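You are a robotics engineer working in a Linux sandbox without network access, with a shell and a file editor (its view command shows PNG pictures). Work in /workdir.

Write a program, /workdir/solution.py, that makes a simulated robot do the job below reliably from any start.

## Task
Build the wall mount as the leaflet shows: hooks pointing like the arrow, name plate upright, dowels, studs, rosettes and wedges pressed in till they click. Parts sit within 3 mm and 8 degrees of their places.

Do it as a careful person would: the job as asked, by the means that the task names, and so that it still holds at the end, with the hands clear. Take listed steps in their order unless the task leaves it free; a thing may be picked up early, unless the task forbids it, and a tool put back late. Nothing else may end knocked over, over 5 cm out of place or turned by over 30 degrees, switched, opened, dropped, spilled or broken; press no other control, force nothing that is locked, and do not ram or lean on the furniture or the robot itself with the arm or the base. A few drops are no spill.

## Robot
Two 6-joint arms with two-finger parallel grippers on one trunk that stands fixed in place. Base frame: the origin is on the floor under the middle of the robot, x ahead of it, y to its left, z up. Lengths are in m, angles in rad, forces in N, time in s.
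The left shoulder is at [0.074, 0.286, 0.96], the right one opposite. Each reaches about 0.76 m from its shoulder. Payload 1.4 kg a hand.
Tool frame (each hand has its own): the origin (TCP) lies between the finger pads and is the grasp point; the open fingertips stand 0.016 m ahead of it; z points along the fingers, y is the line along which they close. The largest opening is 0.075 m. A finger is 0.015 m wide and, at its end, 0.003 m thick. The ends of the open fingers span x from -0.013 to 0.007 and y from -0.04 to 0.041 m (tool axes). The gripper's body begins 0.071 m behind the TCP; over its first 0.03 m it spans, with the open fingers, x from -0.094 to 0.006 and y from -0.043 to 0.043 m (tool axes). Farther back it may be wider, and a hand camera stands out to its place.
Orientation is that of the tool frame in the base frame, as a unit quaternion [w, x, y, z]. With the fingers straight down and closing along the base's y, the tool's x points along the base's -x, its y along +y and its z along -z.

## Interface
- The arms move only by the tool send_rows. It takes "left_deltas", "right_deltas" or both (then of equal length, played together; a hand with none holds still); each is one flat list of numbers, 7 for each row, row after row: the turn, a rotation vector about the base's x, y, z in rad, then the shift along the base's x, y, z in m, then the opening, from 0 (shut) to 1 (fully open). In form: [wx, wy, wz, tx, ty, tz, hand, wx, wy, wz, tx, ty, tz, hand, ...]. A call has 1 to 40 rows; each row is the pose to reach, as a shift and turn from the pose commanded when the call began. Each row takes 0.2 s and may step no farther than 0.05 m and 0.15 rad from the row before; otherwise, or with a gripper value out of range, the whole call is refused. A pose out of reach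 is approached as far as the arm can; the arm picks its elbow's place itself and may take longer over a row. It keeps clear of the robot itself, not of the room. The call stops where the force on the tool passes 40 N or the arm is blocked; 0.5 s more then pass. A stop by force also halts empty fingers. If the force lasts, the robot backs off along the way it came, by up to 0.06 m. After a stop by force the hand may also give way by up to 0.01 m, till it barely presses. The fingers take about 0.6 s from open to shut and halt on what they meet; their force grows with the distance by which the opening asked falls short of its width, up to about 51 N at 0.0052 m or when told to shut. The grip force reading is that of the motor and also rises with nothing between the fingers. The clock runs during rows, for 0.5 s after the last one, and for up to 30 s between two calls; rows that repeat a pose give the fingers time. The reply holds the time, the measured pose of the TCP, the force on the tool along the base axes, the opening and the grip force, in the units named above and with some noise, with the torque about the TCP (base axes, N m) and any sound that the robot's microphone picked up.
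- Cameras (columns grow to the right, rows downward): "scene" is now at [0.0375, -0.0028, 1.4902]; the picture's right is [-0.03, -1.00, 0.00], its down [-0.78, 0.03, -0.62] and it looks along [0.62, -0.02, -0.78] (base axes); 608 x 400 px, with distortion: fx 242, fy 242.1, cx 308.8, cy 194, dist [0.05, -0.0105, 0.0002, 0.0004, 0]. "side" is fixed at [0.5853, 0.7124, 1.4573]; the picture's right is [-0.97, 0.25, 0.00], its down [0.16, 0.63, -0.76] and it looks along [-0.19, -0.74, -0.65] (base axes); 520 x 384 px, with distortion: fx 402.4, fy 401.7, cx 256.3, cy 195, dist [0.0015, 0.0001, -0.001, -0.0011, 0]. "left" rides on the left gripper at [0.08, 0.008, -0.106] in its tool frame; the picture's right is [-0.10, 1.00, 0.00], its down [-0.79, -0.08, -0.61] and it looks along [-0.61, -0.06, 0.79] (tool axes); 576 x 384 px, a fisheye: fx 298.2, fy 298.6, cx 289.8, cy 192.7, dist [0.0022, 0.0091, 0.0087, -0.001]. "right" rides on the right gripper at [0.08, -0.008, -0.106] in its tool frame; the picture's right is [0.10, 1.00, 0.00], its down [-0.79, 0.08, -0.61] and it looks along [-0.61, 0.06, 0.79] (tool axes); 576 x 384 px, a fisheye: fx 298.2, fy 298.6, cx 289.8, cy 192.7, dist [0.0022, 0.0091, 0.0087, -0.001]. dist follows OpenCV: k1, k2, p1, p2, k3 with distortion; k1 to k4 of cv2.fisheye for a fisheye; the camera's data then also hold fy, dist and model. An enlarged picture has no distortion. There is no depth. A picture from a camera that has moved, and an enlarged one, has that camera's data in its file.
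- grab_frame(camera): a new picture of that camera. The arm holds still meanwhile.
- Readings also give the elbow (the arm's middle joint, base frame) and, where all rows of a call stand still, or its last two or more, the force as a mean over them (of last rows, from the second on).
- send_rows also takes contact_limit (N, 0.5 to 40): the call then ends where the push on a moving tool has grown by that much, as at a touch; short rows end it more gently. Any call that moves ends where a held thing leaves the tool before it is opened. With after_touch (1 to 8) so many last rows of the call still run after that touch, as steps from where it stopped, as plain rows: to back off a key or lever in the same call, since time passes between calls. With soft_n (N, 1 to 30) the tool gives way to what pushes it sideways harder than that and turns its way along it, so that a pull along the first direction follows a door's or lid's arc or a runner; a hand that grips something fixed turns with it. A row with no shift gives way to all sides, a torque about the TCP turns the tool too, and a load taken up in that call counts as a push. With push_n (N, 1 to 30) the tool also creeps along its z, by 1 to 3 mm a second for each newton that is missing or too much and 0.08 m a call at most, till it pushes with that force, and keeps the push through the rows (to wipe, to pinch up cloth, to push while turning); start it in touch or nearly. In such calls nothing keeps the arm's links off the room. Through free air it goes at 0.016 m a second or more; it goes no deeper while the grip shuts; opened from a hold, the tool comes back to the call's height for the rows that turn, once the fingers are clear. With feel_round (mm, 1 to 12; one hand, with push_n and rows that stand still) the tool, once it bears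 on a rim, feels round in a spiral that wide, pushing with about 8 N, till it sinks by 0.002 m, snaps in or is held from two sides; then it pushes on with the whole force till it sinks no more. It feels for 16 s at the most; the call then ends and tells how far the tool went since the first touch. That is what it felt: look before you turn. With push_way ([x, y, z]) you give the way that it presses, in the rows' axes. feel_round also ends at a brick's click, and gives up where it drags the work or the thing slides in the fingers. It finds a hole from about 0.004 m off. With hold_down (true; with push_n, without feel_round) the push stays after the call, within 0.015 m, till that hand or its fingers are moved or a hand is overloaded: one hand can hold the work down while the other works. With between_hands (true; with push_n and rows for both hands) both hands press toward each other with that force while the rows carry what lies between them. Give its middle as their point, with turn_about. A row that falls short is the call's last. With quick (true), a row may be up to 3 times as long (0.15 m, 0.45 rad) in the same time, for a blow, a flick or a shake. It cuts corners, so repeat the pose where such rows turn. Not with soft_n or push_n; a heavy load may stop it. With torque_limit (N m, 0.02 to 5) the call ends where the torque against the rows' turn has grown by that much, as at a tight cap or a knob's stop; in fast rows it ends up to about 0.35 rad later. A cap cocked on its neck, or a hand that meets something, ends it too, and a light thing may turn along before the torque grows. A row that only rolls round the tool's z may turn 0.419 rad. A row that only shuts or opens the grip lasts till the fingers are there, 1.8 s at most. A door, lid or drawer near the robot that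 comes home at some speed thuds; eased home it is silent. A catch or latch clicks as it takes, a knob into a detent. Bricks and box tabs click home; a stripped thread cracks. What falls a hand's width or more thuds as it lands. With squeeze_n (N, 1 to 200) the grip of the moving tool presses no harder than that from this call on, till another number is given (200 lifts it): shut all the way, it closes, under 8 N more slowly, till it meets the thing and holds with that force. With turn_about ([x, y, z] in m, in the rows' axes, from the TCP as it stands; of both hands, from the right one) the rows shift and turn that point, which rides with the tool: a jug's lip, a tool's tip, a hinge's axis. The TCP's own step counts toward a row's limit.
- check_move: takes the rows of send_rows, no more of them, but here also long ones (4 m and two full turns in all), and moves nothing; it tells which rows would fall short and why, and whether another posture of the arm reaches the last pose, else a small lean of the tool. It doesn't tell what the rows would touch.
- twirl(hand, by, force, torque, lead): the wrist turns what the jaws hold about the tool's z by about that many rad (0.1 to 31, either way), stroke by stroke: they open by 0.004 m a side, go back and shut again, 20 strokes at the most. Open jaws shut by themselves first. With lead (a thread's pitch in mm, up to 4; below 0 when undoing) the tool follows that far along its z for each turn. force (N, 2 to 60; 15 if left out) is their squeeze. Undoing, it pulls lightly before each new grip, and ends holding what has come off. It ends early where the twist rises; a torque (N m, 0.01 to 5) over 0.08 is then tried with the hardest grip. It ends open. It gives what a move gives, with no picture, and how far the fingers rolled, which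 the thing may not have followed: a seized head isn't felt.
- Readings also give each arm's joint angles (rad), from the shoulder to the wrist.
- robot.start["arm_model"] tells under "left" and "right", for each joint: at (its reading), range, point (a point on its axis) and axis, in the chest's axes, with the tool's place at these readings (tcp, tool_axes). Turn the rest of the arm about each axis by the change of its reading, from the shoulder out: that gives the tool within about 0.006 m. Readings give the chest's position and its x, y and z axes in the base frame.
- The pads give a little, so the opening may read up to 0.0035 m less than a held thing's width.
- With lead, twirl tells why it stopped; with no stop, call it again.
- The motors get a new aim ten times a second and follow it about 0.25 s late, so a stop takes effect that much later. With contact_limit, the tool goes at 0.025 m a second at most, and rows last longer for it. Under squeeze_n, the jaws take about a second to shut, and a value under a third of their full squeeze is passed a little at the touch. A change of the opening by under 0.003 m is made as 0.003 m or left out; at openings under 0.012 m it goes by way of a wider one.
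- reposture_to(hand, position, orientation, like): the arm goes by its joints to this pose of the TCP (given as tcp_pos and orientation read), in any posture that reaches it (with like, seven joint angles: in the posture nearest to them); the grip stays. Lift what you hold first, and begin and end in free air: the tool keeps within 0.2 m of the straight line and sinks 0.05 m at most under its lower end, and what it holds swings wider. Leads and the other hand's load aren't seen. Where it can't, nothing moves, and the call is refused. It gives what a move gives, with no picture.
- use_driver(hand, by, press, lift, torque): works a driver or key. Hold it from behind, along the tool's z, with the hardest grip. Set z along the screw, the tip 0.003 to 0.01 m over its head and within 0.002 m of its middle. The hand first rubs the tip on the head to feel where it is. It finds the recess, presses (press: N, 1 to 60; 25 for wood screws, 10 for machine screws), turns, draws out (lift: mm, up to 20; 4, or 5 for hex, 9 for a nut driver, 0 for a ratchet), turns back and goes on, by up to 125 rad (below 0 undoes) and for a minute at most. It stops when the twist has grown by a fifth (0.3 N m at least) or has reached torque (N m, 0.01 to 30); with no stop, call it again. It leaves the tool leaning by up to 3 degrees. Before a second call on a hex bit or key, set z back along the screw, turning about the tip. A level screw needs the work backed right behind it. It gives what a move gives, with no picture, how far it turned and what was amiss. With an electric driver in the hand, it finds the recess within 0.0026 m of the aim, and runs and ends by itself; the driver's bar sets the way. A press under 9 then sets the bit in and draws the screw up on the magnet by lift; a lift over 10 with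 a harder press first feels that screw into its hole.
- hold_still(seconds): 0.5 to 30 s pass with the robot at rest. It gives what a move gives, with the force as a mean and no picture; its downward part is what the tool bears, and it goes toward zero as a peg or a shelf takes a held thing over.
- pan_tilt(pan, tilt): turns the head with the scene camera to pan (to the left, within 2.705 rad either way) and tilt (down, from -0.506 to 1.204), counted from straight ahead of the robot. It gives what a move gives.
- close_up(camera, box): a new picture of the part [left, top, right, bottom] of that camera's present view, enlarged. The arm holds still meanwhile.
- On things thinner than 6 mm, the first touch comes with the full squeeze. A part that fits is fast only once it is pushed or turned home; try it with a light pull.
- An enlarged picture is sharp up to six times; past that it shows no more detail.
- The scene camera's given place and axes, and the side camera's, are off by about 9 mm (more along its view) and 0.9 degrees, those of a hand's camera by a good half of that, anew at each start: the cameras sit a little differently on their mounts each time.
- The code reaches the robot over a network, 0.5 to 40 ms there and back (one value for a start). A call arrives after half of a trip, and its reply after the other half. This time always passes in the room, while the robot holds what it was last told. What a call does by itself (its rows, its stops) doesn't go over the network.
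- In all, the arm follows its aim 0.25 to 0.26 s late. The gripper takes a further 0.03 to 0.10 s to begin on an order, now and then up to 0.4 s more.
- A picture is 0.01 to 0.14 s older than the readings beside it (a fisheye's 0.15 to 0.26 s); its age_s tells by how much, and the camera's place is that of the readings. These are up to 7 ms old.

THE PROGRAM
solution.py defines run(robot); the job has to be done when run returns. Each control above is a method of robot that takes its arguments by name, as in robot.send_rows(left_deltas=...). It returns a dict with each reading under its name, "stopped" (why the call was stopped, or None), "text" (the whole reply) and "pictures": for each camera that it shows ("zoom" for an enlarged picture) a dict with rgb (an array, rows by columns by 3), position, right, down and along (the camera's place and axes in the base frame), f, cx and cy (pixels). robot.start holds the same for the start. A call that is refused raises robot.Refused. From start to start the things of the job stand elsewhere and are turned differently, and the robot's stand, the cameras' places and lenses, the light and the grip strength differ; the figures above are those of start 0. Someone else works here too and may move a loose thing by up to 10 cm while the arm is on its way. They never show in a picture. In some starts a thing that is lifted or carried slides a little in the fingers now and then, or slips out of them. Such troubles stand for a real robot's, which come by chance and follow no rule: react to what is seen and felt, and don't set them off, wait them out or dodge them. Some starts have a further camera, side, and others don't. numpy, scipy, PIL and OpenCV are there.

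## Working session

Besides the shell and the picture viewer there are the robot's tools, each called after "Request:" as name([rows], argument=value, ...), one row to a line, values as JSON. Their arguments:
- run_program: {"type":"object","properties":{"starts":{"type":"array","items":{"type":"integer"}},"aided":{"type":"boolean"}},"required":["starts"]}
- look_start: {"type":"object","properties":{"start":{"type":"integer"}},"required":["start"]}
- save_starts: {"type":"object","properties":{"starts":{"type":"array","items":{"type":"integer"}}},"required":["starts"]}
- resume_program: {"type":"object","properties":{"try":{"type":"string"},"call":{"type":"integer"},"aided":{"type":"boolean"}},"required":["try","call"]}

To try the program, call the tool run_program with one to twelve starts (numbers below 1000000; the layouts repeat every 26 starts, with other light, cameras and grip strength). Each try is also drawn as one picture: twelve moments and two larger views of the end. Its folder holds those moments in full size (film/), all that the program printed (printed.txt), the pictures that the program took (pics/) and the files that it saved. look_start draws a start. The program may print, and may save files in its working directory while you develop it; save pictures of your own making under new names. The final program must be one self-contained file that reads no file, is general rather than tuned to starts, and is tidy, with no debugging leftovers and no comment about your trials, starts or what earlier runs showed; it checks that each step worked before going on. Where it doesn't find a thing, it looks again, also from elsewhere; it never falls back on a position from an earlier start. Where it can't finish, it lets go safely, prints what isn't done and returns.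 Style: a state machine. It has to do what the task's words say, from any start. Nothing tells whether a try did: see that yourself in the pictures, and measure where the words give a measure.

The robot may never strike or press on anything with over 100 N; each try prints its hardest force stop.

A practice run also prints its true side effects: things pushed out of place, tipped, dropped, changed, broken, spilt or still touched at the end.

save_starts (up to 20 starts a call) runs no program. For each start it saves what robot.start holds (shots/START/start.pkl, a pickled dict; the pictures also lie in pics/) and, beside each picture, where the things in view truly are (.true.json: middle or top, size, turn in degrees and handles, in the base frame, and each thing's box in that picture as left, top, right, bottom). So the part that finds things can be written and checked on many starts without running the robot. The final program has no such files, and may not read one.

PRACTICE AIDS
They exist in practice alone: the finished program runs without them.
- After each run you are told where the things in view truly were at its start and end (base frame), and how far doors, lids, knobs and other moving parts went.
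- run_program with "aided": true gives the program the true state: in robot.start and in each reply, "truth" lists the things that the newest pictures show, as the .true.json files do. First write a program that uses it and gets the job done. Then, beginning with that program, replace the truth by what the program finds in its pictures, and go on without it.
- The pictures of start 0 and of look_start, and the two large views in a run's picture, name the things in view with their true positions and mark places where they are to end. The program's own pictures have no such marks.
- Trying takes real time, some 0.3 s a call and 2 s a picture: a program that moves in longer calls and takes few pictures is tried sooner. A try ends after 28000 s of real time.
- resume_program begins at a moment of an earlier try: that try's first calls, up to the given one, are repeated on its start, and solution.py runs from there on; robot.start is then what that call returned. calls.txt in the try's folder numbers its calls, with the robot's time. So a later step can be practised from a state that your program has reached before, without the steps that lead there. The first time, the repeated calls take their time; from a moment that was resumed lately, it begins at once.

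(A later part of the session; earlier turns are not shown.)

```bash
cd /workdir && cat src/00_head.py src/05_dev.py src/10_poses.py src/20_shapes.py
```

```text
"""Builds the wall mount of the leaflet with two arms."""
import enum
import functools
import itertools
from collections import Counter, namedtuple
from types import SimpleNamespace

import cv2
import numpy as np
from scipy.optimize import least_squares
from scipy.spatial import ConvexHull, cKDTree
from scipy.spatial.transform import Rotation

MM = 0.001
DEG = np.pi / 180
EX, EY, EZ = np.eye(3)
HANDS = ("left", "right")
import pickle, time, os  # dev
np.set_printoptions(precision=3, suppress=True, linewidth=220)  # dev
LOG = [None]  # dev
def log(*a):  # dev
    if LOG[0] is None: LOG[0] = open("log.txt", "w", buffering=1) if "runs" in os.getcwd() else __import__("sys").stdout  # dev
    __import__('builtins').print(*[round(float(v), 3) if isinstance(v, (float, np.floating)) else v for v in a], file=LOG[0])  # dev
def short(d): return "[%s | %s]" % (" ".join("%.1f" % v for v in d[:3] * 1000), " ".join("%.1f" % v for v in d[3:] / DEG))  # dev
CALLS = [0]  # dev
def trace(control, arguments, rig):  # dev
    CALLS[0] += 1; r = rig.reply  # dev
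    if control in ("grab_frame", "close_up"): return log("  #%d" % CALLS[0], control, arguments["camera"])  # dev
    extra = [l for l in r["text"].split("\n") if not l.startswith(("left", "right", "chest", "head", "clock", "truth", "stops so far"))]  # dev
    for a in rig.arms:  # dev
        rows = arguments.get(a.hand + "_deltas")  # dev
        if rows: log("  #%d t%.0f" % (CALLS[0], r["clock"]), a.hand, len(rows) // 7, {k: (np.round(v, 2).tolist()) for k, v in arguments.items() if "deltas" not in k} or "", "at", (a.pose_at(a.q)[:3, 3] * 1000).round(1), "F", r[a.hand + "_wrist_force"], "gap %.1f/%.0f" % (a.gap * 1000, r[a.hand + "_grip_force"]), *[e[:150] for e in extra[:2]])  # dev
STARTED = time.time()  # dev
SAID = []  # dev
def print(*a):  # dev
    log("SAY", *a); SAID.append(a)  # dev
    if "runs" not in os.getcwd() or str(a[0]).startswith(("Done", "Not done")): __import__("builtins").print(*a, "said", len(SAID) - 1, "calls", CALLS[0], "%.0f s" % (time.time() - STARTED))  # dev
BEFORE = {}  # dev
def give_up(job, kind):  # dev
    limit = float(open("/workdir/limit.txt").read()) if os.path.exists("/workdir/limit.txt") else 99  # dev
    if job.counts["troubles"] - BEFORE.setdefault(kind, job.counts["troubles"]) < limit: return False  # dev
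    log("GIVE UP", kind.name); STAGES[:] = [s for s in STAGES if s[0].kind is not kind and s[0].guide is not kind]; return True  # dev
def lean(T): return "%+.0f/%.0f" % (np.arccos(-T[2, 2]) / DEG * np.sign(-T[2, 0] + 1e-9), np.arctan2(-T[0, 1], T[1, 1]) / DEG)  # dev
def snap(tag, view, items, scale=None, others=()):  # dev
    if "runs" not in os.getcwd(): return  # dev
    os.makedirs("dbg", exist_ok=True)  # dev
    scale = scale or (2 if view.fisheye else 1)  # dev
    im = cv2.resize(view.rgb, None, fx=scale, fy=scale, interpolation=cv2.INTER_CUBIC)  # dev
    for s, T in items:  # dev
        for u in view.project(outline(view, s, T, others).points):  # dev
            cv2.circle(im, (int((u[0] + .5) * scale * 16 - 8), int((u[1] + .5) * scale * 16 - 8)), 16, (0, 255, 0), -1, cv2.LINE_AA, 4)  # dev
    cv2.imwrite("dbg/%04d_%s.jpg" % (CALLS[0], tag), im[:, :, ::-1], [cv2.IMWRITE_JPEG_QUALITY, 85])  # dev
    if tag != "stock":  # dev
        names = {id(k.shape): k.name for k in KINDS} | {id(TRAY): "tray", id(LEAFLET): "leaflet"}  # dev
        named = lambda L: [(names.get(id(s)) or round(float(np.abs(s.corners[:, 1]).min() * 2000)), T) for s, T in L]  # dev
        with open("fits.pkl", "ab") as f: pickle.dump(dict(call=CALLS[0], tag=tag, shot=view.shot, pose=view.pose, items=named(items), others=named(others)), f)  # dev
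class Keeper(pickle.Pickler):  # dev
    def persistent_id(self, o):  # dev
        if isinstance(o, Kind): return ("kind", KINDS.index(o))  # dev
        if isinstance(o, Place): return ("place", PLACES.index(o))  # dev
        if isinstance(o, Arm): return ("arm", HANDS.index(o.hand))  # dev
        if isinstance(o, Part): return ("part", id(o), KINDS.index(o.kind), o.pose, o.place and PLACES.index(o.place), o.home, o.seen_closely)  # dev
def checkpoint(job, state):  # dev
    if "runs" not in os.getcwd() or job.bench is None: return  # dev
    b = job.bench; tr = job.transfer and tuple(job.transfer._replace(source=tuple(job.transfer.source), target=tuple(job.transfer.target)))  # dev
    d = dict(state=state.name, call=CALLS[0], parts=b.parts, failures=b.failures, leaflet=b.leaflet[0][1], head=job.rig.head.pose, shot=job.rig.head.picture, clicked=job.rig.clicked,  # dev
             arms=[{k: v for k, v in a.__dict__.items() if k != "linkage"} for a in job.rig.arms], arm=job.arm, part=job.part, transfer=tr, target=job.target and tuple(job.target), held=job.held, counts=dict(job.counts))  # dev
    with open("states.pkl", "ab") as f: Keeper(f).dump(d)  # dev
def load_state(job, folder, call, state=None):  # dev
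    made = {}  # dev
    class Loader(pickle.Unpickler):  # dev
        def persistent_load(self, p):  # dev
            if p[0] == "part":  # dev
                part = made.setdefault(p[1], Part(KINDS[p[2]], p[3])); part.pose, part.place, part.home, part.seen_closely = p[3], None if p[4] is None else PLACES[p[4]], p[5], p[6]  # dev
                return part  # dev
            return {"kind": KINDS, "place": PLACES, "arm": job.rig.arms}[p[0]][p[1]]  # dev
    with open(folder + "/states.pkl", "rb") as f:  # dev
        while True:  # dev
            made.clear(); d = Loader(f).load()  # dev
            if d["call"] == call and state in (None, d["state"]): break  # dev
    for a, k in zip(job.rig.arms, d["arms"]): a.__dict__.update(k)  # dev
    job.rig.head = View({**d["shot"], "rgb": np.zeros((400, 608, 3), np.uint8)}); job.rig.head.pose = d["head"]; job.rig.clicked = d["clicked"]  # dev
    job.bench = Bench(job.rig.arms[0].base, d["leaflet"]); job.bench.parts, job.bench.failures = d["parts"], d["failures"]  # dev
    t = d["transfer"]; job.transfer = t and Transfer(*t[:4], Station(*t[4]), Station(*t[5]), *t[6:])  # dev
    job.arm, job.part, job.target, job.held, job.counts = d["arm"], d["part"], d["target"] and Station(*d["target"]), d["held"], Counter(d["counts"])  # dev
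    CALLS[0] = call  # dev
    return State[d["state"]]  # dev
def resumed(job, state):  # dev
    if not os.path.exists("/workdir/resume.txt"): return state  # dev
    folder, call, *name = open("/workdir/resume.txt").read().split(); os.remove("/workdir/resume.txt")  # dev
    return load_state(job, "/workdir/runs/" + folder, int(call), *name)  # dev
# ---------------------------------------------------------------- poses

def unit(v):
    v = np.asarray(v, float)
    return v / np.maximum(np.linalg.norm(v, axis=-1, keepdims=True), 1e-12)


def rotation(vector):
    vector = np.asarray(vector, float)
    return cv2.Rodrigues(vector)[0] if vector.ndim == 1 else Rotation.from_rotvec(vector).as_matrix()


def pose(position=(0, 0, 0), R=np.eye(3)):
    T = np.zeros(np.broadcast_shapes(np.shape(position)[:-1], R.shape[:-2]) + (4, 4))
    T[..., :3, :3], T[..., :3, 3], T[..., 3, 3] = R, position, 1
    return T


def flat_pose(x, y, z, yaw=0.0):
    return pose((x, y, z), rotation(EZ * yaw))


def tool_pose(position, yaw=0.0, tilt=0.0):
    """Fingers down with the camera on the robot's side, then leaning forward by tilt and turned by yaw."""
    return pose(position, rotation(EZ * yaw) @ rotation(-EY * tilt) @ np.diag([-1.0, 1, -1]))


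def inverse(T):
    back = T[..., :3, :3].swapaxes(-1, -2)
    return pose(-(back @ T[..., :3, 3:])[..., 0], back)


def apply(T, points):
    return np.asarray(points) @ T[..., :3, :3].swapaxes(-1, -2) + (T[:3, 3] if T.ndim == 2 else T[..., None, :3, 3])


def shifted(T, by):
    return pose(T[..., :3, 3] + by, T[..., :3, :3])


def nudged(T, step, pivot=None):
    """T after a shift step[:3] and a turn step[3:] about the pivot (its own origin if left out)."""
    R = rotation(step[3:])
    pivot = T[:3, 3] if pivot is None else pivot
    return pose(pivot + R @ (T[:3, 3] - pivot) + step[:3], R @ T[:3, :3])


def difference(A, B):
    """The shift and turn that lead from pose B to pose A."""
    turn = Rotation.from_matrix(A[..., :3, :3] @ B[..., :3, :3].swapaxes(-1, -2)).as_rotvec()
    return np.concatenate([A[..., :3, 3] - B[..., :3, 3], turn], -1)


def apart(A, B):
    """The distance and the angle between two poses."""
    step = difference(A, B)
    return np.linalg.norm(step[..., :3], axis=-1), np.linalg.norm(step[..., 3:], axis=-1)


def between(A, B, share):
    return nudged(A, difference(B, A) * share)


def yaw_of(T):
    return np.arctan2(T[1, 0], T[0, 0])


def wrapped(angle):
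    return (angle + np.pi) % (2 * np.pi) - np.pi
# ---------------------------------------------------------------- shapes

class Solid:
    """A convex piece, for lines of sight and for collisions."""

    def __init__(self, corners):
        hull = ConvexHull(corners)
        self.corners = np.asarray(corners)[hull.vertices]
        self.planes = np.unique(hull.equations.round(6), axis=0)
        self.centre = (self.corners.min(0) + self.corners.max(0)) / 2
        self.radius = np.linalg.norm(self.corners - self.centre, axis=1).max()

    def skin(self, spacing):
        """Points that cover the surface."""
        seams, faces = [], []
        for a, b, c in self.corners[ConvexHull(self.corners).simplices]:
            count = int(np.linalg.norm([a - b, b - c, c - a], axis=1).max() / spacing * 2) + 1
            u, v = np.triu_indices(count + 1)
            points = a + np.outer(u / count, b - a) + np.outer(1 - v / count, c - a)
            seams.append(points[(u == 0) | (v == count) | (u == v)])
            faces.append(points)
        points = np.vstack([self.corners, *seams, *faces])
        return points[np.unique((points / spacing).round(), axis=0, return_index=True)[1]]

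    def hides(self, eye, points, grow):
        """Which of the points lie behind this piece, seen from the eye."""
        rays = points - eye
        share = np.clip(rays @ (self.centre - eye) / (rays * rays).sum(1), 0, 1)
        near = np.linalg.norm(eye + share[:, None] * rays - self.centre, axis=1) < self.radius + 2 * max(grow, 0)
        hidden = np.zeros(len(points), bool)
        if near.any():
            outside = self.planes[:, :3] @ eye + self.planes[:, 3] - grow
            rate = rays[near] @ self.planes[:, :3].T
            cut = -outside / np.where(np.abs(rate) < 1e-12, 1e-12, rate)
            enter = np.where(rate < 0, cut, 0).max(1, initial=0)
            leave = np.where(rate >= 0, cut, 1).min(1, initial=1)
            hidden[near] = enter < leave
        return hidden


class Shape:
    """A rigid thing: convex pieces, the mouths of its holes, points on its edges, and rings of its turned surfaces.

    An edge sample holds its place, its direction, the normals of the two faces that meet there,
    whether it shows only as a contour, and whether the first face is known to be the brighter.
    """

    def __init__(self, spacing):
        self.spacing = spacing
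        self.solids = []
        self.mouths = []
        self.edges = np.zeros((0, 14))
        self.rings = np.zeros((0, 4))

    def corners(self):
        return np.vstack([solid.corners for solid in self.solids])

    def middle(self):
        return (self.corners.min(0) + self.corners.max(0)) / 2

    def size(self):
        return np.linalg.norm(np.ptp(self.corners, axis=0))

    def skin(self):
        points = np.vstack([solid.skin(self.spacing + MM) for solid in self.solids])
        for mouth in self.mouths:
            points = points[~((points > mouth.min(0)) & (points < mouth.max(0)))[:, :2].all(1)]
        return np.vstack([points, self.edges[:, :3]]) if self.mouths else points

    def add_edge(self, a, b, first, second, smooth=False, bright=0):
        count = max(1, round(np.linalg.norm(b - a) / self.spacing + 0.01))
        points = a + (np.arange(count)[:, None] + 0.5) / count * (b - a)
        rest = np.r_[unit(b - a), first, second, smooth, bright]
        self.edges = np.vstack([self.edges, np.c_[points, np.tile(rest, (count, 1))]])

    def add_circle(self, centre, radius, first, second, smooth=False, bright=0):
        """A circular edge; the faces' normals are given as (radial, axial)."""
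        count = max(12, round(2 * np.pi * radius / self.spacing))
        angle = np.arange(count) * 2 * np.pi / count
        radial = np.c_[np.cos(angle), np.sin(angle), np.zeros(count)]
        ways = [np.cross(EZ, radial), radial * first[0] + EZ * first[1], radial * second[0] + EZ * second[1]]
        self.edges = np.vstack([self.edges, np.column_stack(
            [centre + radial * radius, *ways, np.full(count, smooth), np.full(count, bright)])])

    def add_hole(self, x, y, z, diameter):
        self.add_circle(np.array([x, y, z]), diameter / 2, (0, 1), (-1, 0), bright=1)
        self.mouths.append(drum(x, y, diameter / 2, [z]))

    def add_slot(self, corners, z):
        self.add_rim(corners, z, bright=0)
        self.mouths.append(np.c_[corners, np.full(len(corners), z)])

    def add_rim(self, corners, z, bright=1):
        """The border of a recess or a mark in a top face; corners run anticlockwise."""
        corners = np.c_[corners, np.full(len(corners), z)]
        for a, b in zip(corners, np.roll(corners, -1, 0)):
            self.add_edge(a, b, EZ, np.cross(EZ, unit(b - a)), bright=bright)

    def add_prism(self, corners, low, high, T=np.eye(4), pieces=None, top_only=False, bright=0):
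        """An anticlockwise polygon raised from low to high; pieces lists its convex parts' corners."""
        corners = np.asarray(corners, float)
        top, foot = (apply(T, np.c_[corners, np.full(len(corners), z)]) for z in (high, low))
        up = T[:3, 2]
        sides = np.cross(unit(np.roll(top, -1, 0) - top), up)
        for i, side in enumerate(sides):
            j = (i + 1) % len(corners)
            self.add_edge(top[i], top[j], up, side, bright=bright)
            if not top_only:
                self.add_edge(foot[i], foot[j], -up, side)
                self.add_edge(foot[j], top[j], side, sides[j], smooth=side @ sides[j] > 0.8)
        for piece in [range(len(corners))] if pieces is None else pieces:
            self.solids.append(Solid(np.vstack([top[list(piece)], foot[list(piece)]])))

    def add_frame(self, outer, inner, height):
        """Four walls between two rectangles."""
        self.add_prism(outer, 0, height, pieces=[], top_only=True, bright=1)
        self.add_rim(inner, height)
        for i in range(4):
            wall = (outer[i - 1], outer[i], inner[i], inner[i - 1])
            self.solids.append(Solid([(x, y, z) for x, y in wall for z in (0, height)]))

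    def add_turned(self, profile, rounded=False):
        """A convex turned piece about z, by (radius, z) from the foot up. If rounded, only its ends have creases."""
        profile = np.asarray(profile, float)
        steps = np.diff(profile, axis=0)
        normals = np.vstack([(0, -1), unit(np.c_[steps[:, 1], -steps[:, 0]]), (0, 1)])
        for (radius, z), below, above in zip(profile, normals, normals[1:]):
            self.add_circle(EZ * z, radius, above, below, smooth=rounded and profile[0, 1] < z < profile[-1, 1])
        for start, step, normal in zip(profile, steps, normals[1:]):
            count = max(1, round(np.linalg.norm(step) / self.spacing))
            places = start + (np.arange(count)[:, None] + 0.5) / count * step
            self.rings = np.vstack([self.rings, np.c_[places, np.tile(normal, (count, 1))]])
        self.solids.append(Solid(np.vstack([drum(0, 0, radius, [z]) for radius, z in profile])))

    def hides(self, eye, points, grow):
        hidden = np.zeros(len(points), bool)
        for solid in self.solids:
            hidden |= solid.hides(eye, points, grow)
        return hidden

    def seen_from(self, eye):
        """The edges and contours that face the eye: places, outward directions, contour flags, brightness hints."""
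        points, along, first, second = (self.edges[:, k:k + 3] for k in (0, 3, 6, 9))
        rays = unit(eye - points)
        a, b = (first * rays).sum(1), (second * rays).sum(1)
        contour = a * b < 0
        shown = contour | ((self.edges[:, 12] == 0) & (a > 0) & (b > 0))
        out = unit(np.cross(along, rays))
        away = np.where((contour & (self.edges[:, 13] == 0))[:, None], first + second, second - first * 1e-3)
        away = np.where(self.edges[:, 13:] != 0, second - (second * rays).sum(1, keepdims=True) * rays, away)
        out *= np.where((out * away).sum(1) < 0, -1, 1)[:, None]
        found = [np.c_[points, out, contour, self.edges[:, 13]][shown]]
        radius, z, radial, axial = self.rings.T
        cosine = (radial * radius + axial * (z - eye[2])) / (radial * np.hypot(eye[0], eye[1]) + 1e-12)
        has = np.abs(cosine) < 1
        for side in (-1, 1):
            angle = np.arctan2(eye[1], eye[0]) + side * np.arccos(cosine[has])
            way = np.c_[np.cos(angle), np.sin(angle), np.zeros(len(angle))]
            found.append(np.c_[way * radius[has, None] + EZ * z[has, None],
                               way * radial[has, None] + EZ * axial[has, None],
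                               np.ones(len(angle)), np.zeros(len(angle))])
        found = np.vstack(found)
        return found[~self.hides(eye, found[:, :3], -0.15 * MM)]


def rectangle(x, y, length, width):
    return np.array([(-1, -1), (1, -1), (1, 1), (-1, 1)]) * (length / 2, width / 2) + (x, y)


def box_corners(x, y, z):
    return np.array(list(itertools.product(x, y, z)), float)


def drum(x, y, radius, heights):
    angles = np.arange(16) * np.pi / 8
    return np.array([(x + radius * np.cos(a), y + radius * np.sin(a), z) for a in angles for z in heights])
```

```bash
cd /workdir && cat src/30_views.py src/40_tray.py src/42_parts.py
```

```text
# ---------------------------------------------------------------- pictures

Outline = namedtuple("Outline", "points out contour bright")
LINEAR = (np.arange(256, dtype=np.float32) / 255) ** 2.2


class View:
    """A picture with its lens; self.pose is the camera's pose in whichever frame the caller works in."""

    def __init__(self, picture):
        self.rgb = picture["rgb"]
        self.size = np.array(self.rgb.shape[1::-1])
        self.focal = np.array([picture["f"], picture.get("fy", picture["f"])])
        self.middle = np.array([picture["cx"], picture["cy"]]) - 0.5
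        self.fisheye = picture.get("model") == "fisheye"
        self.bend = np.asarray(picture.get("dist", np.zeros(5)), float)
        axes = np.column_stack([picture[k] for k in ("right", "down", "along")])
        self.told = pose(picture["position"], Rotation.from_matrix(axes).as_matrix())
        self.pose = self.told.copy()
        self.blurs = {}
        self.faint = 0.15
        self.shot, self.picture = CALLS[0], {k: v for k, v in picture.items() if k != "rgb"}  # dev

    @property
    def eye(self):
        return self.pose[:3, 3]

    def project(self, points, camera=None):
        camera = self.pose if camera is None else camera
        v = (np.asarray(points) - camera[:3, 3]) @ camera[:3, :3]
        k = self.bend
        if self.fisheye:
            off = np.maximum(np.hypot(v[..., 0], v[..., 1]), 1e-12)
            angle = np.minimum(np.arctan2(off, v[..., 2]), 1.5)
            s = angle * angle
            flat = v[..., :2] * (angle * (1 + s * (k[0] + s * (k[1] + s * (k[2] + s * k[3])))) / off)[..., None]
        else:
            flat = v[..., :2] / np.maximum(v[..., 2:], 1e-4)
            if k.any():
                s = np.minimum((flat * flat).sum(-1, keepdims=True), 3)
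                flat = flat * (1 + s * (k[0] + s * k[1]))
        return flat * self.focal + self.middle

    def scale_at(self, point):
        """Pixels to the metre at a point's distance."""
        ray = point - self.eye
        return self.focal[0] / (np.linalg.norm(ray) if self.fisheye else ray @ self.pose[:3, 2])

    def holds(self, pixels, border=3):
        return ((pixels > border) & (pixels < self.size - 1 - border)).all(-1)

    def light(self):
        """The picture in linear light, brightened if it is dark."""
        light = LINEAR[self.rgb]
        return light / np.float32(np.clip(np.percentile(light[::5, ::5], 97) / 0.7, 0.25, 1))

    def blurred(self, sigma):
        if sigma not in self.blurs:
            self.blurs[sigma] = cv2.GaussianBlur(self.light, (0, 0), sigma)
        return self.blurs[sigma]


def sample(image, pixels):
    """The image at the given pixel places, interpolated."""
    flat = np.asarray(pixels, np.float32).reshape(-1, 2)
    padded = np.vstack([flat, np.zeros((-len(flat) % 256 + 256, 2), np.float32)]).reshape(-1, 256, 2)
    values = cv2.remap(image, padded, None, cv2.INTER_LINEAR, borderMode=cv2.BORDER_REPLICATE)
    return values.reshape((-1,) + image.shape[2:])[:len(flat)].reshape(np.shape(pixels)[:-1] + image.shape[2:])


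def painted(view, shape, T, canvas=None, value=1):
    """A picture that holds the value wherever the shape covers the view."""
    canvas = np.zeros(view.rgb.shape[:2], np.uint8) if canvas is None else canvas
    for solid in shape.solids:
        pixels = np.clip(view.project(apply(T, solid.corners)), -5000, 5000)
        cv2.fillConvexPoly(canvas, cv2.convexHull((pixels * 8).round().astype(np.int32)), value, shift=3)
    return canvas


def mosaic(views, xs, ys, grain=0.6 * MM):
    """Joins views that share one eye into a view straight down, over these ranges of the plane z = 0."""
    eye = views[0].eye
    x, y = np.meshgrid(np.arange(xs[1], xs[0], -grain), np.arange(ys[1], ys[0], -grain), indexing="ij")
    spots = np.stack([x, y, np.zeros_like(x)], -1)[::8, ::8]
    rgb, depth = np.zeros((len(spots) * 8 - 8, spots.shape[1] * 8 - 8, 3), np.uint8), 0
    grid = np.stack(np.meshgrid(np.arange(rgb.shape[1]), np.arange(rgb.shape[0])), -1).astype(np.float32) / 8
    for view in views:
        pixels = cv2.remap(view.project(spots).astype(np.float32), grid, None, cv2.INTER_LINEAR)
        inside = np.minimum(pixels, view.size - 1 - pixels).min(-1) * view.focal[0] ** 3
        piece = cv2.remap(view.rgb, pixels, None, cv2.INTER_CUBIC)
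        shared = (np.minimum(inside, depth) > 0)[::6, ::6]
        shared &= piece[::6, ::6, 1] > 10
        gain = np.median(rgb[::6, ::6][shared] / (piece[::6, ::6][shared] + 0.5), axis=0) if shared.any() else 1
        rgb[inside > depth] = np.minimum(piece[inside > depth] * gain, 255)
        depth = np.maximum(depth, inside)
    return View({"rgb": rgb, "f": eye[2] / grain, "cx": (ys[1] - eye[1]) / grain + 0.5,
                 "cy": (xs[1] - eye[0]) / grain + 0.5, "position": eye, "right": -EY, "down": -EX, "along": -EZ})


def outline(view, shape, T, others=(), grow=0.5 * MM):
    """The edges of a shape at pose T that the view shows past the other (shape, pose) pairs."""
    seen = shape.seen_from(apply(inverse(T), view.eye))
    points, out = apply(T, seen[:, :3]), seen[:, 3:6] @ T[:3, :3].T
    keep = view.holds(view.project(points))
    for other, place in others:
        back = inverse(place)
        keep[keep] = ~other.hides(apply(back, view.eye), apply(back, points[keep]), grow)
    return Outline(points[keep], out[keep], seen[keep, 6] > 0, seen[keep, 7])


class EdgeMatch:
    """For each point of an outline, the steps in the picture that lie across it within some pixels."""

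    def __init__(self, view, line, reach):
        self.view, self.line, self.reach = view, line, reach
        self.pixels = view.project(line.points)
        rays = unit(line.points - view.eye)
        along = unit(view.project(line.points + np.cross(rays, line.out) * 1e-4) - self.pixels)
        across = np.c_[-along[:, 1], along[:, 0]]
        outward = view.project(line.points + line.out * 1e-4) - self.pixels
        self.across = across * np.where((across * outward).sum(1) < 0, -1, 1)[:, None]
        stride = max(1, round(reach / 8))
        count = int(np.ceil(reach / stride)) + 2
        offsets = np.arange(-count, count + 1) * stride
        places = (self.pixels[:, None, None] + self.across[:, None, None] * offsets[:, None, None]
                  + along[:, None, None] * np.array([-1.0, 0, 1])[:, None] * stride)
        colours = sample(view.blurred(0.6 * stride), places).mean(2)
        slope = colours[:, 2:] - colours[:, :-2]
        size = np.linalg.norm(slope, axis=2)
        before, here, after = size[:, :-2], size[:, 1:-1], size[:, 2:]
        peak = (here > before) & (here >= after)
        peak &= line.bright[:, None] * slope[:, 1:-1, :2].sum(2) <= 0
        self.places = offsets[2:-2] + stride * np.where(
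            peak, 0.5 * (before - after) / np.minimum(before - 2 * here + after, -1e-6), 0)
        contrast = here / (np.linalg.norm(colours[:, 2:-2], axis=2) + 0.02)
        self.strength = np.where(peak, contrast ** 2 / (contrast ** 2 + view.faint ** 2), 0)

    def offsets(self, pixels):
        return ((pixels - self.pixels) * self.across).sum(1)

    def nearest(self, offsets, spread):
        """The best step for each point that now lies at these offsets, and how much it counts."""
        weight = self.strength / (1 + ((self.places - offsets[:, None]) / (spread * self.reach)) ** 2) ** 2
        rows, best = np.arange(len(weight)), weight.argmax(1)
        return self.places[rows, best], weight[rows, best]


def fit_edges(matches, locate, prior, spreads, start=None):
    """Finds the parameters for which locate(match, parameters) puts the outlines on their steps.

    prior holds the parameters' standard deviations; spreads are the tolerances of the rounds, as shares of
    the reach. Returns the parameters, their information and each point's support.
    """
    x = np.zeros(len(prior)) if start is None else start.copy()
    base = [m.offsets(locate(m, x)) for m in matches]
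    slopes = np.vstack([np.column_stack([(m.offsets(locate(m, x + step)) - b) / step.sum()
                                         for step in np.diag(prior * 0.01)]) for m, b in zip(matches, base)])
    reaches = np.concatenate([np.full(len(m.pixels), m.reach) for m in matches])
    for spread in spreads:
        offsets = [m.offsets(locate(m, x)) for m in matches]
        aims, weights = map(np.concatenate, zip(*[m.nearest(o, spread) for m, o in zip(matches, offsets)]))
        trust = weights / (spread * reaches) ** 2
        information = slopes.T @ (slopes * trust[:, None])
        pull = slopes.T @ (trust * (aims - np.concatenate(offsets)))
        x = x + np.linalg.solve(information + np.diag(prior ** -2.0), pull - x / prior ** 2)
    return x, information, weights


def locate_camera(views, shape, others=(), reaches=(8, 3), shift=0.02, turn=0.1):
    """Corrects the common pose of some views by a shape that stands at the origin."""
    start = views[0].pose
    prior = np.repeat([shift, turn], 3)
    x = np.zeros(6)
    for reach in reaches:
        lines = [outline(view, shape, np.eye(4), others, 1.5 * MM) for view in views]
        if min(len(line.points) for line in lines) < 8:
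            return np.zeros((6, 6)), np.zeros(1)
        matches = [EdgeMatch(view, line, reach) for view, line in zip(views, lines)]
        x, information, weights = fit_edges(
            matches, lambda m, step: m.view.project(m.line.points, nudged(start, step)), prior,
            np.geomspace(0.8, max(0.9 / reach, 0.25), 6), x)
        for view in views:
            view.pose = nudged(start, x)
    return information, weights


def fit_pose(views, shape, T, freedom, others=(), reaches=(4 * MM, 1.5 * MM)):
    """Moves a shape onto its edges in the views. The rows of freedom are the shifts and turns that it is likely to need.

    Returns the pose and the edges' support.
    """
    x, weights = np.zeros(len(freedom)), np.zeros(1)
    pivot = apply(T, shape.middle)
    for reach in reaches:
        now = nudged(T, x @ freedom, pivot)
        pixels = [max(2.0, reach * view.scale_at(pivot)) for view in views]
        lines = [outline(view, shape, now, others) for view in views]
        matches = [EdgeMatch(view, line, p) for view, line, p in zip(views, lines, pixels) if len(line.points) >= 8]
        if not matches:
            return T, np.zeros(1)
        back = inverse(now)
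        x, _, weights = fit_edges(
            matches, lambda m, step: m.view.project(apply(nudged(T, step @ freedom, pivot) @ back, m.line.points)),
            np.ones(len(x)), np.geomspace(0.8, 0.35, 5), x)
    return nudged(T, x @ freedom, pivot), weights


def search(score, spread, rounds=8, count=150):
    """The parameters with the best score, by drawing samples and narrowing in on the best of them."""
    random = np.random.default_rng(0)
    mean, covariance = np.zeros(len(spread)), np.diag(spread ** 2)
    for _ in range(rounds):
        tries = random.multivariate_normal(mean, covariance, count, method="cholesky")
        scores = np.array([score(x) - 0.01 * ((x / spread) ** 2).sum() for x in tries])
        best = tries[np.argsort(-scores)[:count // 8]]
        mean, covariance = best.mean(0), 0.7 * np.cov(best.T) + 0.15 * covariance
    return mean, score(mean)
# ---------------------------------------------------------------- the tray
# The work frame lies on the mat under the middle of the board, with x along the arrow.

TABLE = -11 * MM
BOARD = 19 * MM
MAT = (-0.2, 0.12, 0.42)
TABLE_TOP = (-0.24, 0.3, 0.61)
ARROW = np.array([(52, -22.7), (84.6, 0), (52, 22.7)]) * MM
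DOWEL_HOLES = [(x, y) for x in (0.079, -0.079) for y in (0.075, -0.075)]
STUD_HOLES = [(0, 0.031), (0, -0.031)]
ROSETTE_HOLES = [(0, 0.135), (0, -0.135)]
HOOK_FRAMES = [(x, y) for x in (0.015, -0.115) for y in (0.315, 0.38)]
DOWEL_RACK = [(-0.145 + 0.07 * k, -0.312) for k in range(4)]
WEDGE_RACK = [(-0.145 + 0.07 * k, -0.378) for k in range(4)]
STUD_HOLDERS = [(-0.158, 0.09), (-0.158, -0.09)]
ROSETTE_HOLDERS = [(-0.158, 0.155), (-0.158, -0.155)]


def make_tray():
    tray = Shape(4 * MM)

    def block(x, y, length, width, height, T=np.eye(4)):
        tray.add_prism(rectangle(x, y, length * MM, width * MM), 0, height * MM, T, top_only=True, bright=1)

    tray.add_prism(rectangle((MAT[0] + MAT[1]) / 2, 0, MAT[1] - MAT[0], 2 * MAT[2]), TABLE, 0, top_only=True)
    corners = np.array([(-95, -150), (0, -190), (95, -150), (95, 150), (0, 190), (-95, 150)]) * MM
    tray.add_prism(corners, 0, BOARD, top_only=True, bright=1)
    tray.add_rim(ARROW, BOARD)
    for a, b in zip(corners, np.roll(corners, -1, 0)):
        edge = flat_pose(*(a + b) / 2, 0, np.arctan2(*(b - a)[::-1]))
        block(0, -5.7 * MM, 79.2 if a[0] == b[0] else 35, 9.2, 7.6, edge)
    for places, diameter in ((DOWEL_HOLES + ROSETTE_HOLES, 12.65), (STUD_HOLES, 6.6)):
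        for x, y in places:
            tray.add_hole(x, y, BOARD, diameter * MM)
    for places, side, height, diameter in ((ROSETTE_HOLDERS, 35.6, 13, 14.1), (STUD_HOLDERS, 23.6, 20, 8)):
        for x, y in places:
            block(x, y, side, side, height)
            tray.add_hole(x, y, height * MM, diameter * MM)
    for x, y in HOOK_FRAMES:
        tray.add_frame(rectangle(x, y, 41.6 * MM, 36.6 * MM), rectangle(x, y, 26.4 * MM, 21.5 * MM), 12 * MM)
    block(-0.04, DOWEL_RACK[0][1], 239.7, 29.7, 14)
    block(-0.04, WEDGE_RACK[0][1], 234.6, 35.3, 14)
    for x, y in DOWEL_RACK:
        tray.add_hole(x, y, 14 * MM, 13.85 * MM)
    tray.mouths += [box_corners(x + np.array([-4.4, 4.4]) * MM, y + np.array([-9.8, 9.8]) * MM, [14 * MM])
                    for x, y in WEDGE_RACK]
    return tray


TRAY = make_tray()
LEAFLET = Shape(10 * MM)
LEAFLET.add_prism([(-0.008, 0), (0.2, 0), (0.142, 0.28)], -0.22, 0.22, pose(R=rotation(EX * np.pi / 2)))


def tray_likeness(view, others=()):
    """A function that tells for a camera pose how well wood and mat lie where the picture has them."""
    spots = np.stack(np.meshgrid(np.arange(MAT[0] + 0.005, MAT[1], 0.008),
                                 np.arange(0.005 - MAT[2], MAT[2], 0.008), [0.5 * MM]), -1).reshape(-1, 3)
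    spots = spots[view.holds(view.project(spots), 15)]
    for shape, T in others:
        spots = spots[~shape.hides(apply(inverse(T), view.eye), apply(inverse(T), spots), 6 * MM)]
    wood = TRAY.hides(view.eye, spots, 0)
    weights = np.where(wood, 1 / max(wood.sum(), 1), -1 / max((~wood).sum(), 1))
    red, _, blue = np.moveaxis(view.blurred(1.5) ** (1 / 2.2), 2, 0)
    warmth = cv2.GaussianBlur(np.tanh(((red - blue) / (red + blue + 0.08) + 0.12) * 8), (0, 0), 2)
    return lambda camera: sample(warmth, view.project(spots, camera)) @ weights


def find_leaflet(view):
    """The pose of the leaflet's stand behind the mat, by its white border against the table."""
    along, up = np.linspace(-0.19, 0.19, 20), np.linspace(0.02, 0.12, 6)
    border = np.vstack([np.c_[along * 0, along], np.c_[up, up * 0 + 0.205], np.c_[up, up * 0 - 0.205]])
    outward = np.repeat([(-1, 0), (0, 1), (0, -1)], (20, 6, 6), axis=0) * 7 * MM
    inside, outside = ((border + side * outward) @ [(0.47, 0, 0.88), (0, 1, 0)] for side in (-1, 1))
    light = np.log(view.blurred(0.7).sum(2) + 0.01)
    x, y, yaw = box_corners(np.arange(0.11, 0.32, 0.005), np.arange(-0.25, 0.25, 0.007), np.arange(-24, 25, 2) * DEG).T
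    poses = pose(np.c_[x, y, x * 0 + TABLE], rotation(np.outer(yaw, EZ)))
    steps = sample(light, view.project(apply(poses, inside))) - sample(light, view.project(apply(poses, outside)))
    return poses[np.tanh(steps * 4).mean(1).argmax()]
# ---------------------------------------------------------------- the parts
# A part's origin is the middle of its foot; its axes are the work frame's once it is fitted.

def turned_shape(*profiles, rounded=False):
    shape = Shape(1.2 * MM)
    for profile in profiles:
        shape.add_turned(np.array(profile) * MM, rounded)
    return shape


def hook_shape():
    shape = Shape(3 * MM)
    profile = [(-12, 0), (12, 0), (12, 49.3), (17.5, 55), (23.8, 55.4), (26.7, 57.3), (28, 60.5), (27.6, 64.3),
               (25.7, 67.8), (21.9, 69.8), (-4.7, 70), (-9.1, 68.4), (-11.4, 65.9), (-12, 62.4)]
    shape.add_prism(np.array(profile) * MM, -9.5 * MM, 9.5 * MM, pose(R=rotation(EX * np.pi / 2)),
                    pieces=[(0, 1, 2, 13), (2, 3, 9, 10, 11, 12, 13), range(3, 10)])
    return shape


def wedge_shape():
    shape = Shape(2 * MM)
    foot, waist, top = (np.c_[rectangle(0, 0, thick, wide), np.full(4, z)] * MM
                        for thick, wide, z in ((4.2, 15.2, 0), (7, 18, 9.5), (7, 18, 36)))
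    for low, high in ((foot, waist), (waist, top)):
        sides = unit(np.cross(np.roll(low, -1, 0) - low, high - low))
        for i in range(4):
            shape.add_edge(low[i], high[i], sides[i - 1], sides[i])
            if low is foot:
                shape.add_edge(low[i - 1], low[i], -EZ, sides[i - 1])
            else:
                shape.add_edge(high[i - 1], high[i], EZ, sides[i - 1])
    shape.solids.append(Solid(np.vstack([foot, waist, top])))
    return shape


def batten_shape():
    shape = Shape(3 * MM)
    shape.add_prism(rectangle(0, 0, 0.1856, 0.04), 0, 14 * MM)
    for side in (-1, 1):
        shape.add_hole(side * 0.079, 0, 14 * MM, 13.6 * MM)
        shape.add_slot(rectangle(side * 0.041, 0, 32.6 * MM, 20.4 * MM), 14 * MM)
    return shape


def plate_shape():
    shape = Shape(2 * MM)
    shape.add_prism(rectangle(0, 0, 0.032, 0.086), 0, 9 * MM)
    shape.add_rim(rectangle(0, 0, 24.2 * MM, 44.4 * MM), 9.4 * MM, bright=-1)
    for x, y in STUD_HOLES:
        shape.add_hole(x, y, 9 * MM, 7.7 * MM)
    return shape


def resting(shape, roll, pitch):
    """The pose of a shape that is rolled and pitched by so many degrees and rests at the origin."""
    R = rotation(EX * roll * DEG) @ rotation(EY * pitch * DEG)
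    return pose(-np.r_[(R @ shape.middle)[:2], (shape.corners @ R[2]).min()], R)


# A way to rest: the pose, and the turn about the vertical after which it looks the same (0 if round).
Rest = namedtuple("Rest", "pose period")


class Kind:
    """A kind of part. Its rests are given as roll, pitch and period in degrees; seats are its poses in the holders."""

    def __init__(self, name, count, colour, shape, rests, seats=()):
        self.name, self.count, self.colour, self.shape, self.seats = name, count, colour, shape, seats
        self.rests = [Rest(resting(shape, roll, pitch), period * DEG) for roll, pitch, period in rests]


DOWEL = Kind("dowel", 4, "pale",
             turned_shape([(4.8, 0), (5.6, 0.55), (6, 1.5), (6, 32.5), (5.6, 33.45), (4.8, 34)], rounded=True),
             [(0, 0, 0), (0, 90, 180)], [flat_pose(x, y, 0) for x, y in DOWEL_RACK])
BATTEN = Kind("batten", 2, "walnut", batten_shape(), [(0, 0, 180), (90, 0, 180), (25, 0, 360)])
PLATE = Kind("plate", 1, "slate", plate_shape(), [(0, 0, 180), (0, 90, 360), (0, 25, 360)])
STUD = Kind("stud", 2, "brass", turned_shape([(2, 0), (3, 1.25), (3, 19)], [(7, 19), (7, 27), (4, 30)]),
            [(0, 0, 0), (0, 180, 0), (0, 90, 360)], [flat_pose(x, y, 2 * MM) for x, y in STUD_HOLDERS])
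ROSETTE = Kind("rosette", 2, "walnut", turned_shape([(4.7, 0), (6, 1.5), (6, 11)], [(14, 11), (14, 20), (10, 24)]),
               [(0, 0, 0), (0, 180, 0), (0, 90, 360), (0, 50, 360)],
               [flat_pose(x, y, 2 * MM) for x, y in ROSETTE_HOLDERS])
HOOK = Kind("hook", 4, "pale", hook_shape(),
            [(0, 0, 360), (90, 0, 360), (-90, 0, 360), (0, -90, 360), (0, 180, 360), (0, 75, 360)])
WEDGE = Kind("wedge", 4, "red", wedge_shape(), [(0, 0, 180), (0, 90, 360), (90, 0, 360), (0, 180, 180)],
             [flat_pose(x, y, 0) for x, y in WEDGE_RACK])
KINDS = (DOWEL, BATTEN, PLATE, STUD, ROSETTE, HOOK, WEDGE)


class Part:
    """One of the parts, where it was last seen; the place in the wall mount that it has, and whether it is home."""

    def __init__(self, kind, T, merit=0.0):
        self.kind, self.pose, self.merit = kind, T, merit
        self.place, self.home, self.seen_closely = None, False, False

    @property
    def middle(self):
        return apply(self.pose, self.kind.shape.middle)


def shapes_of(parts):
    return [(part.kind.shape, part.pose) for part in parts]
```

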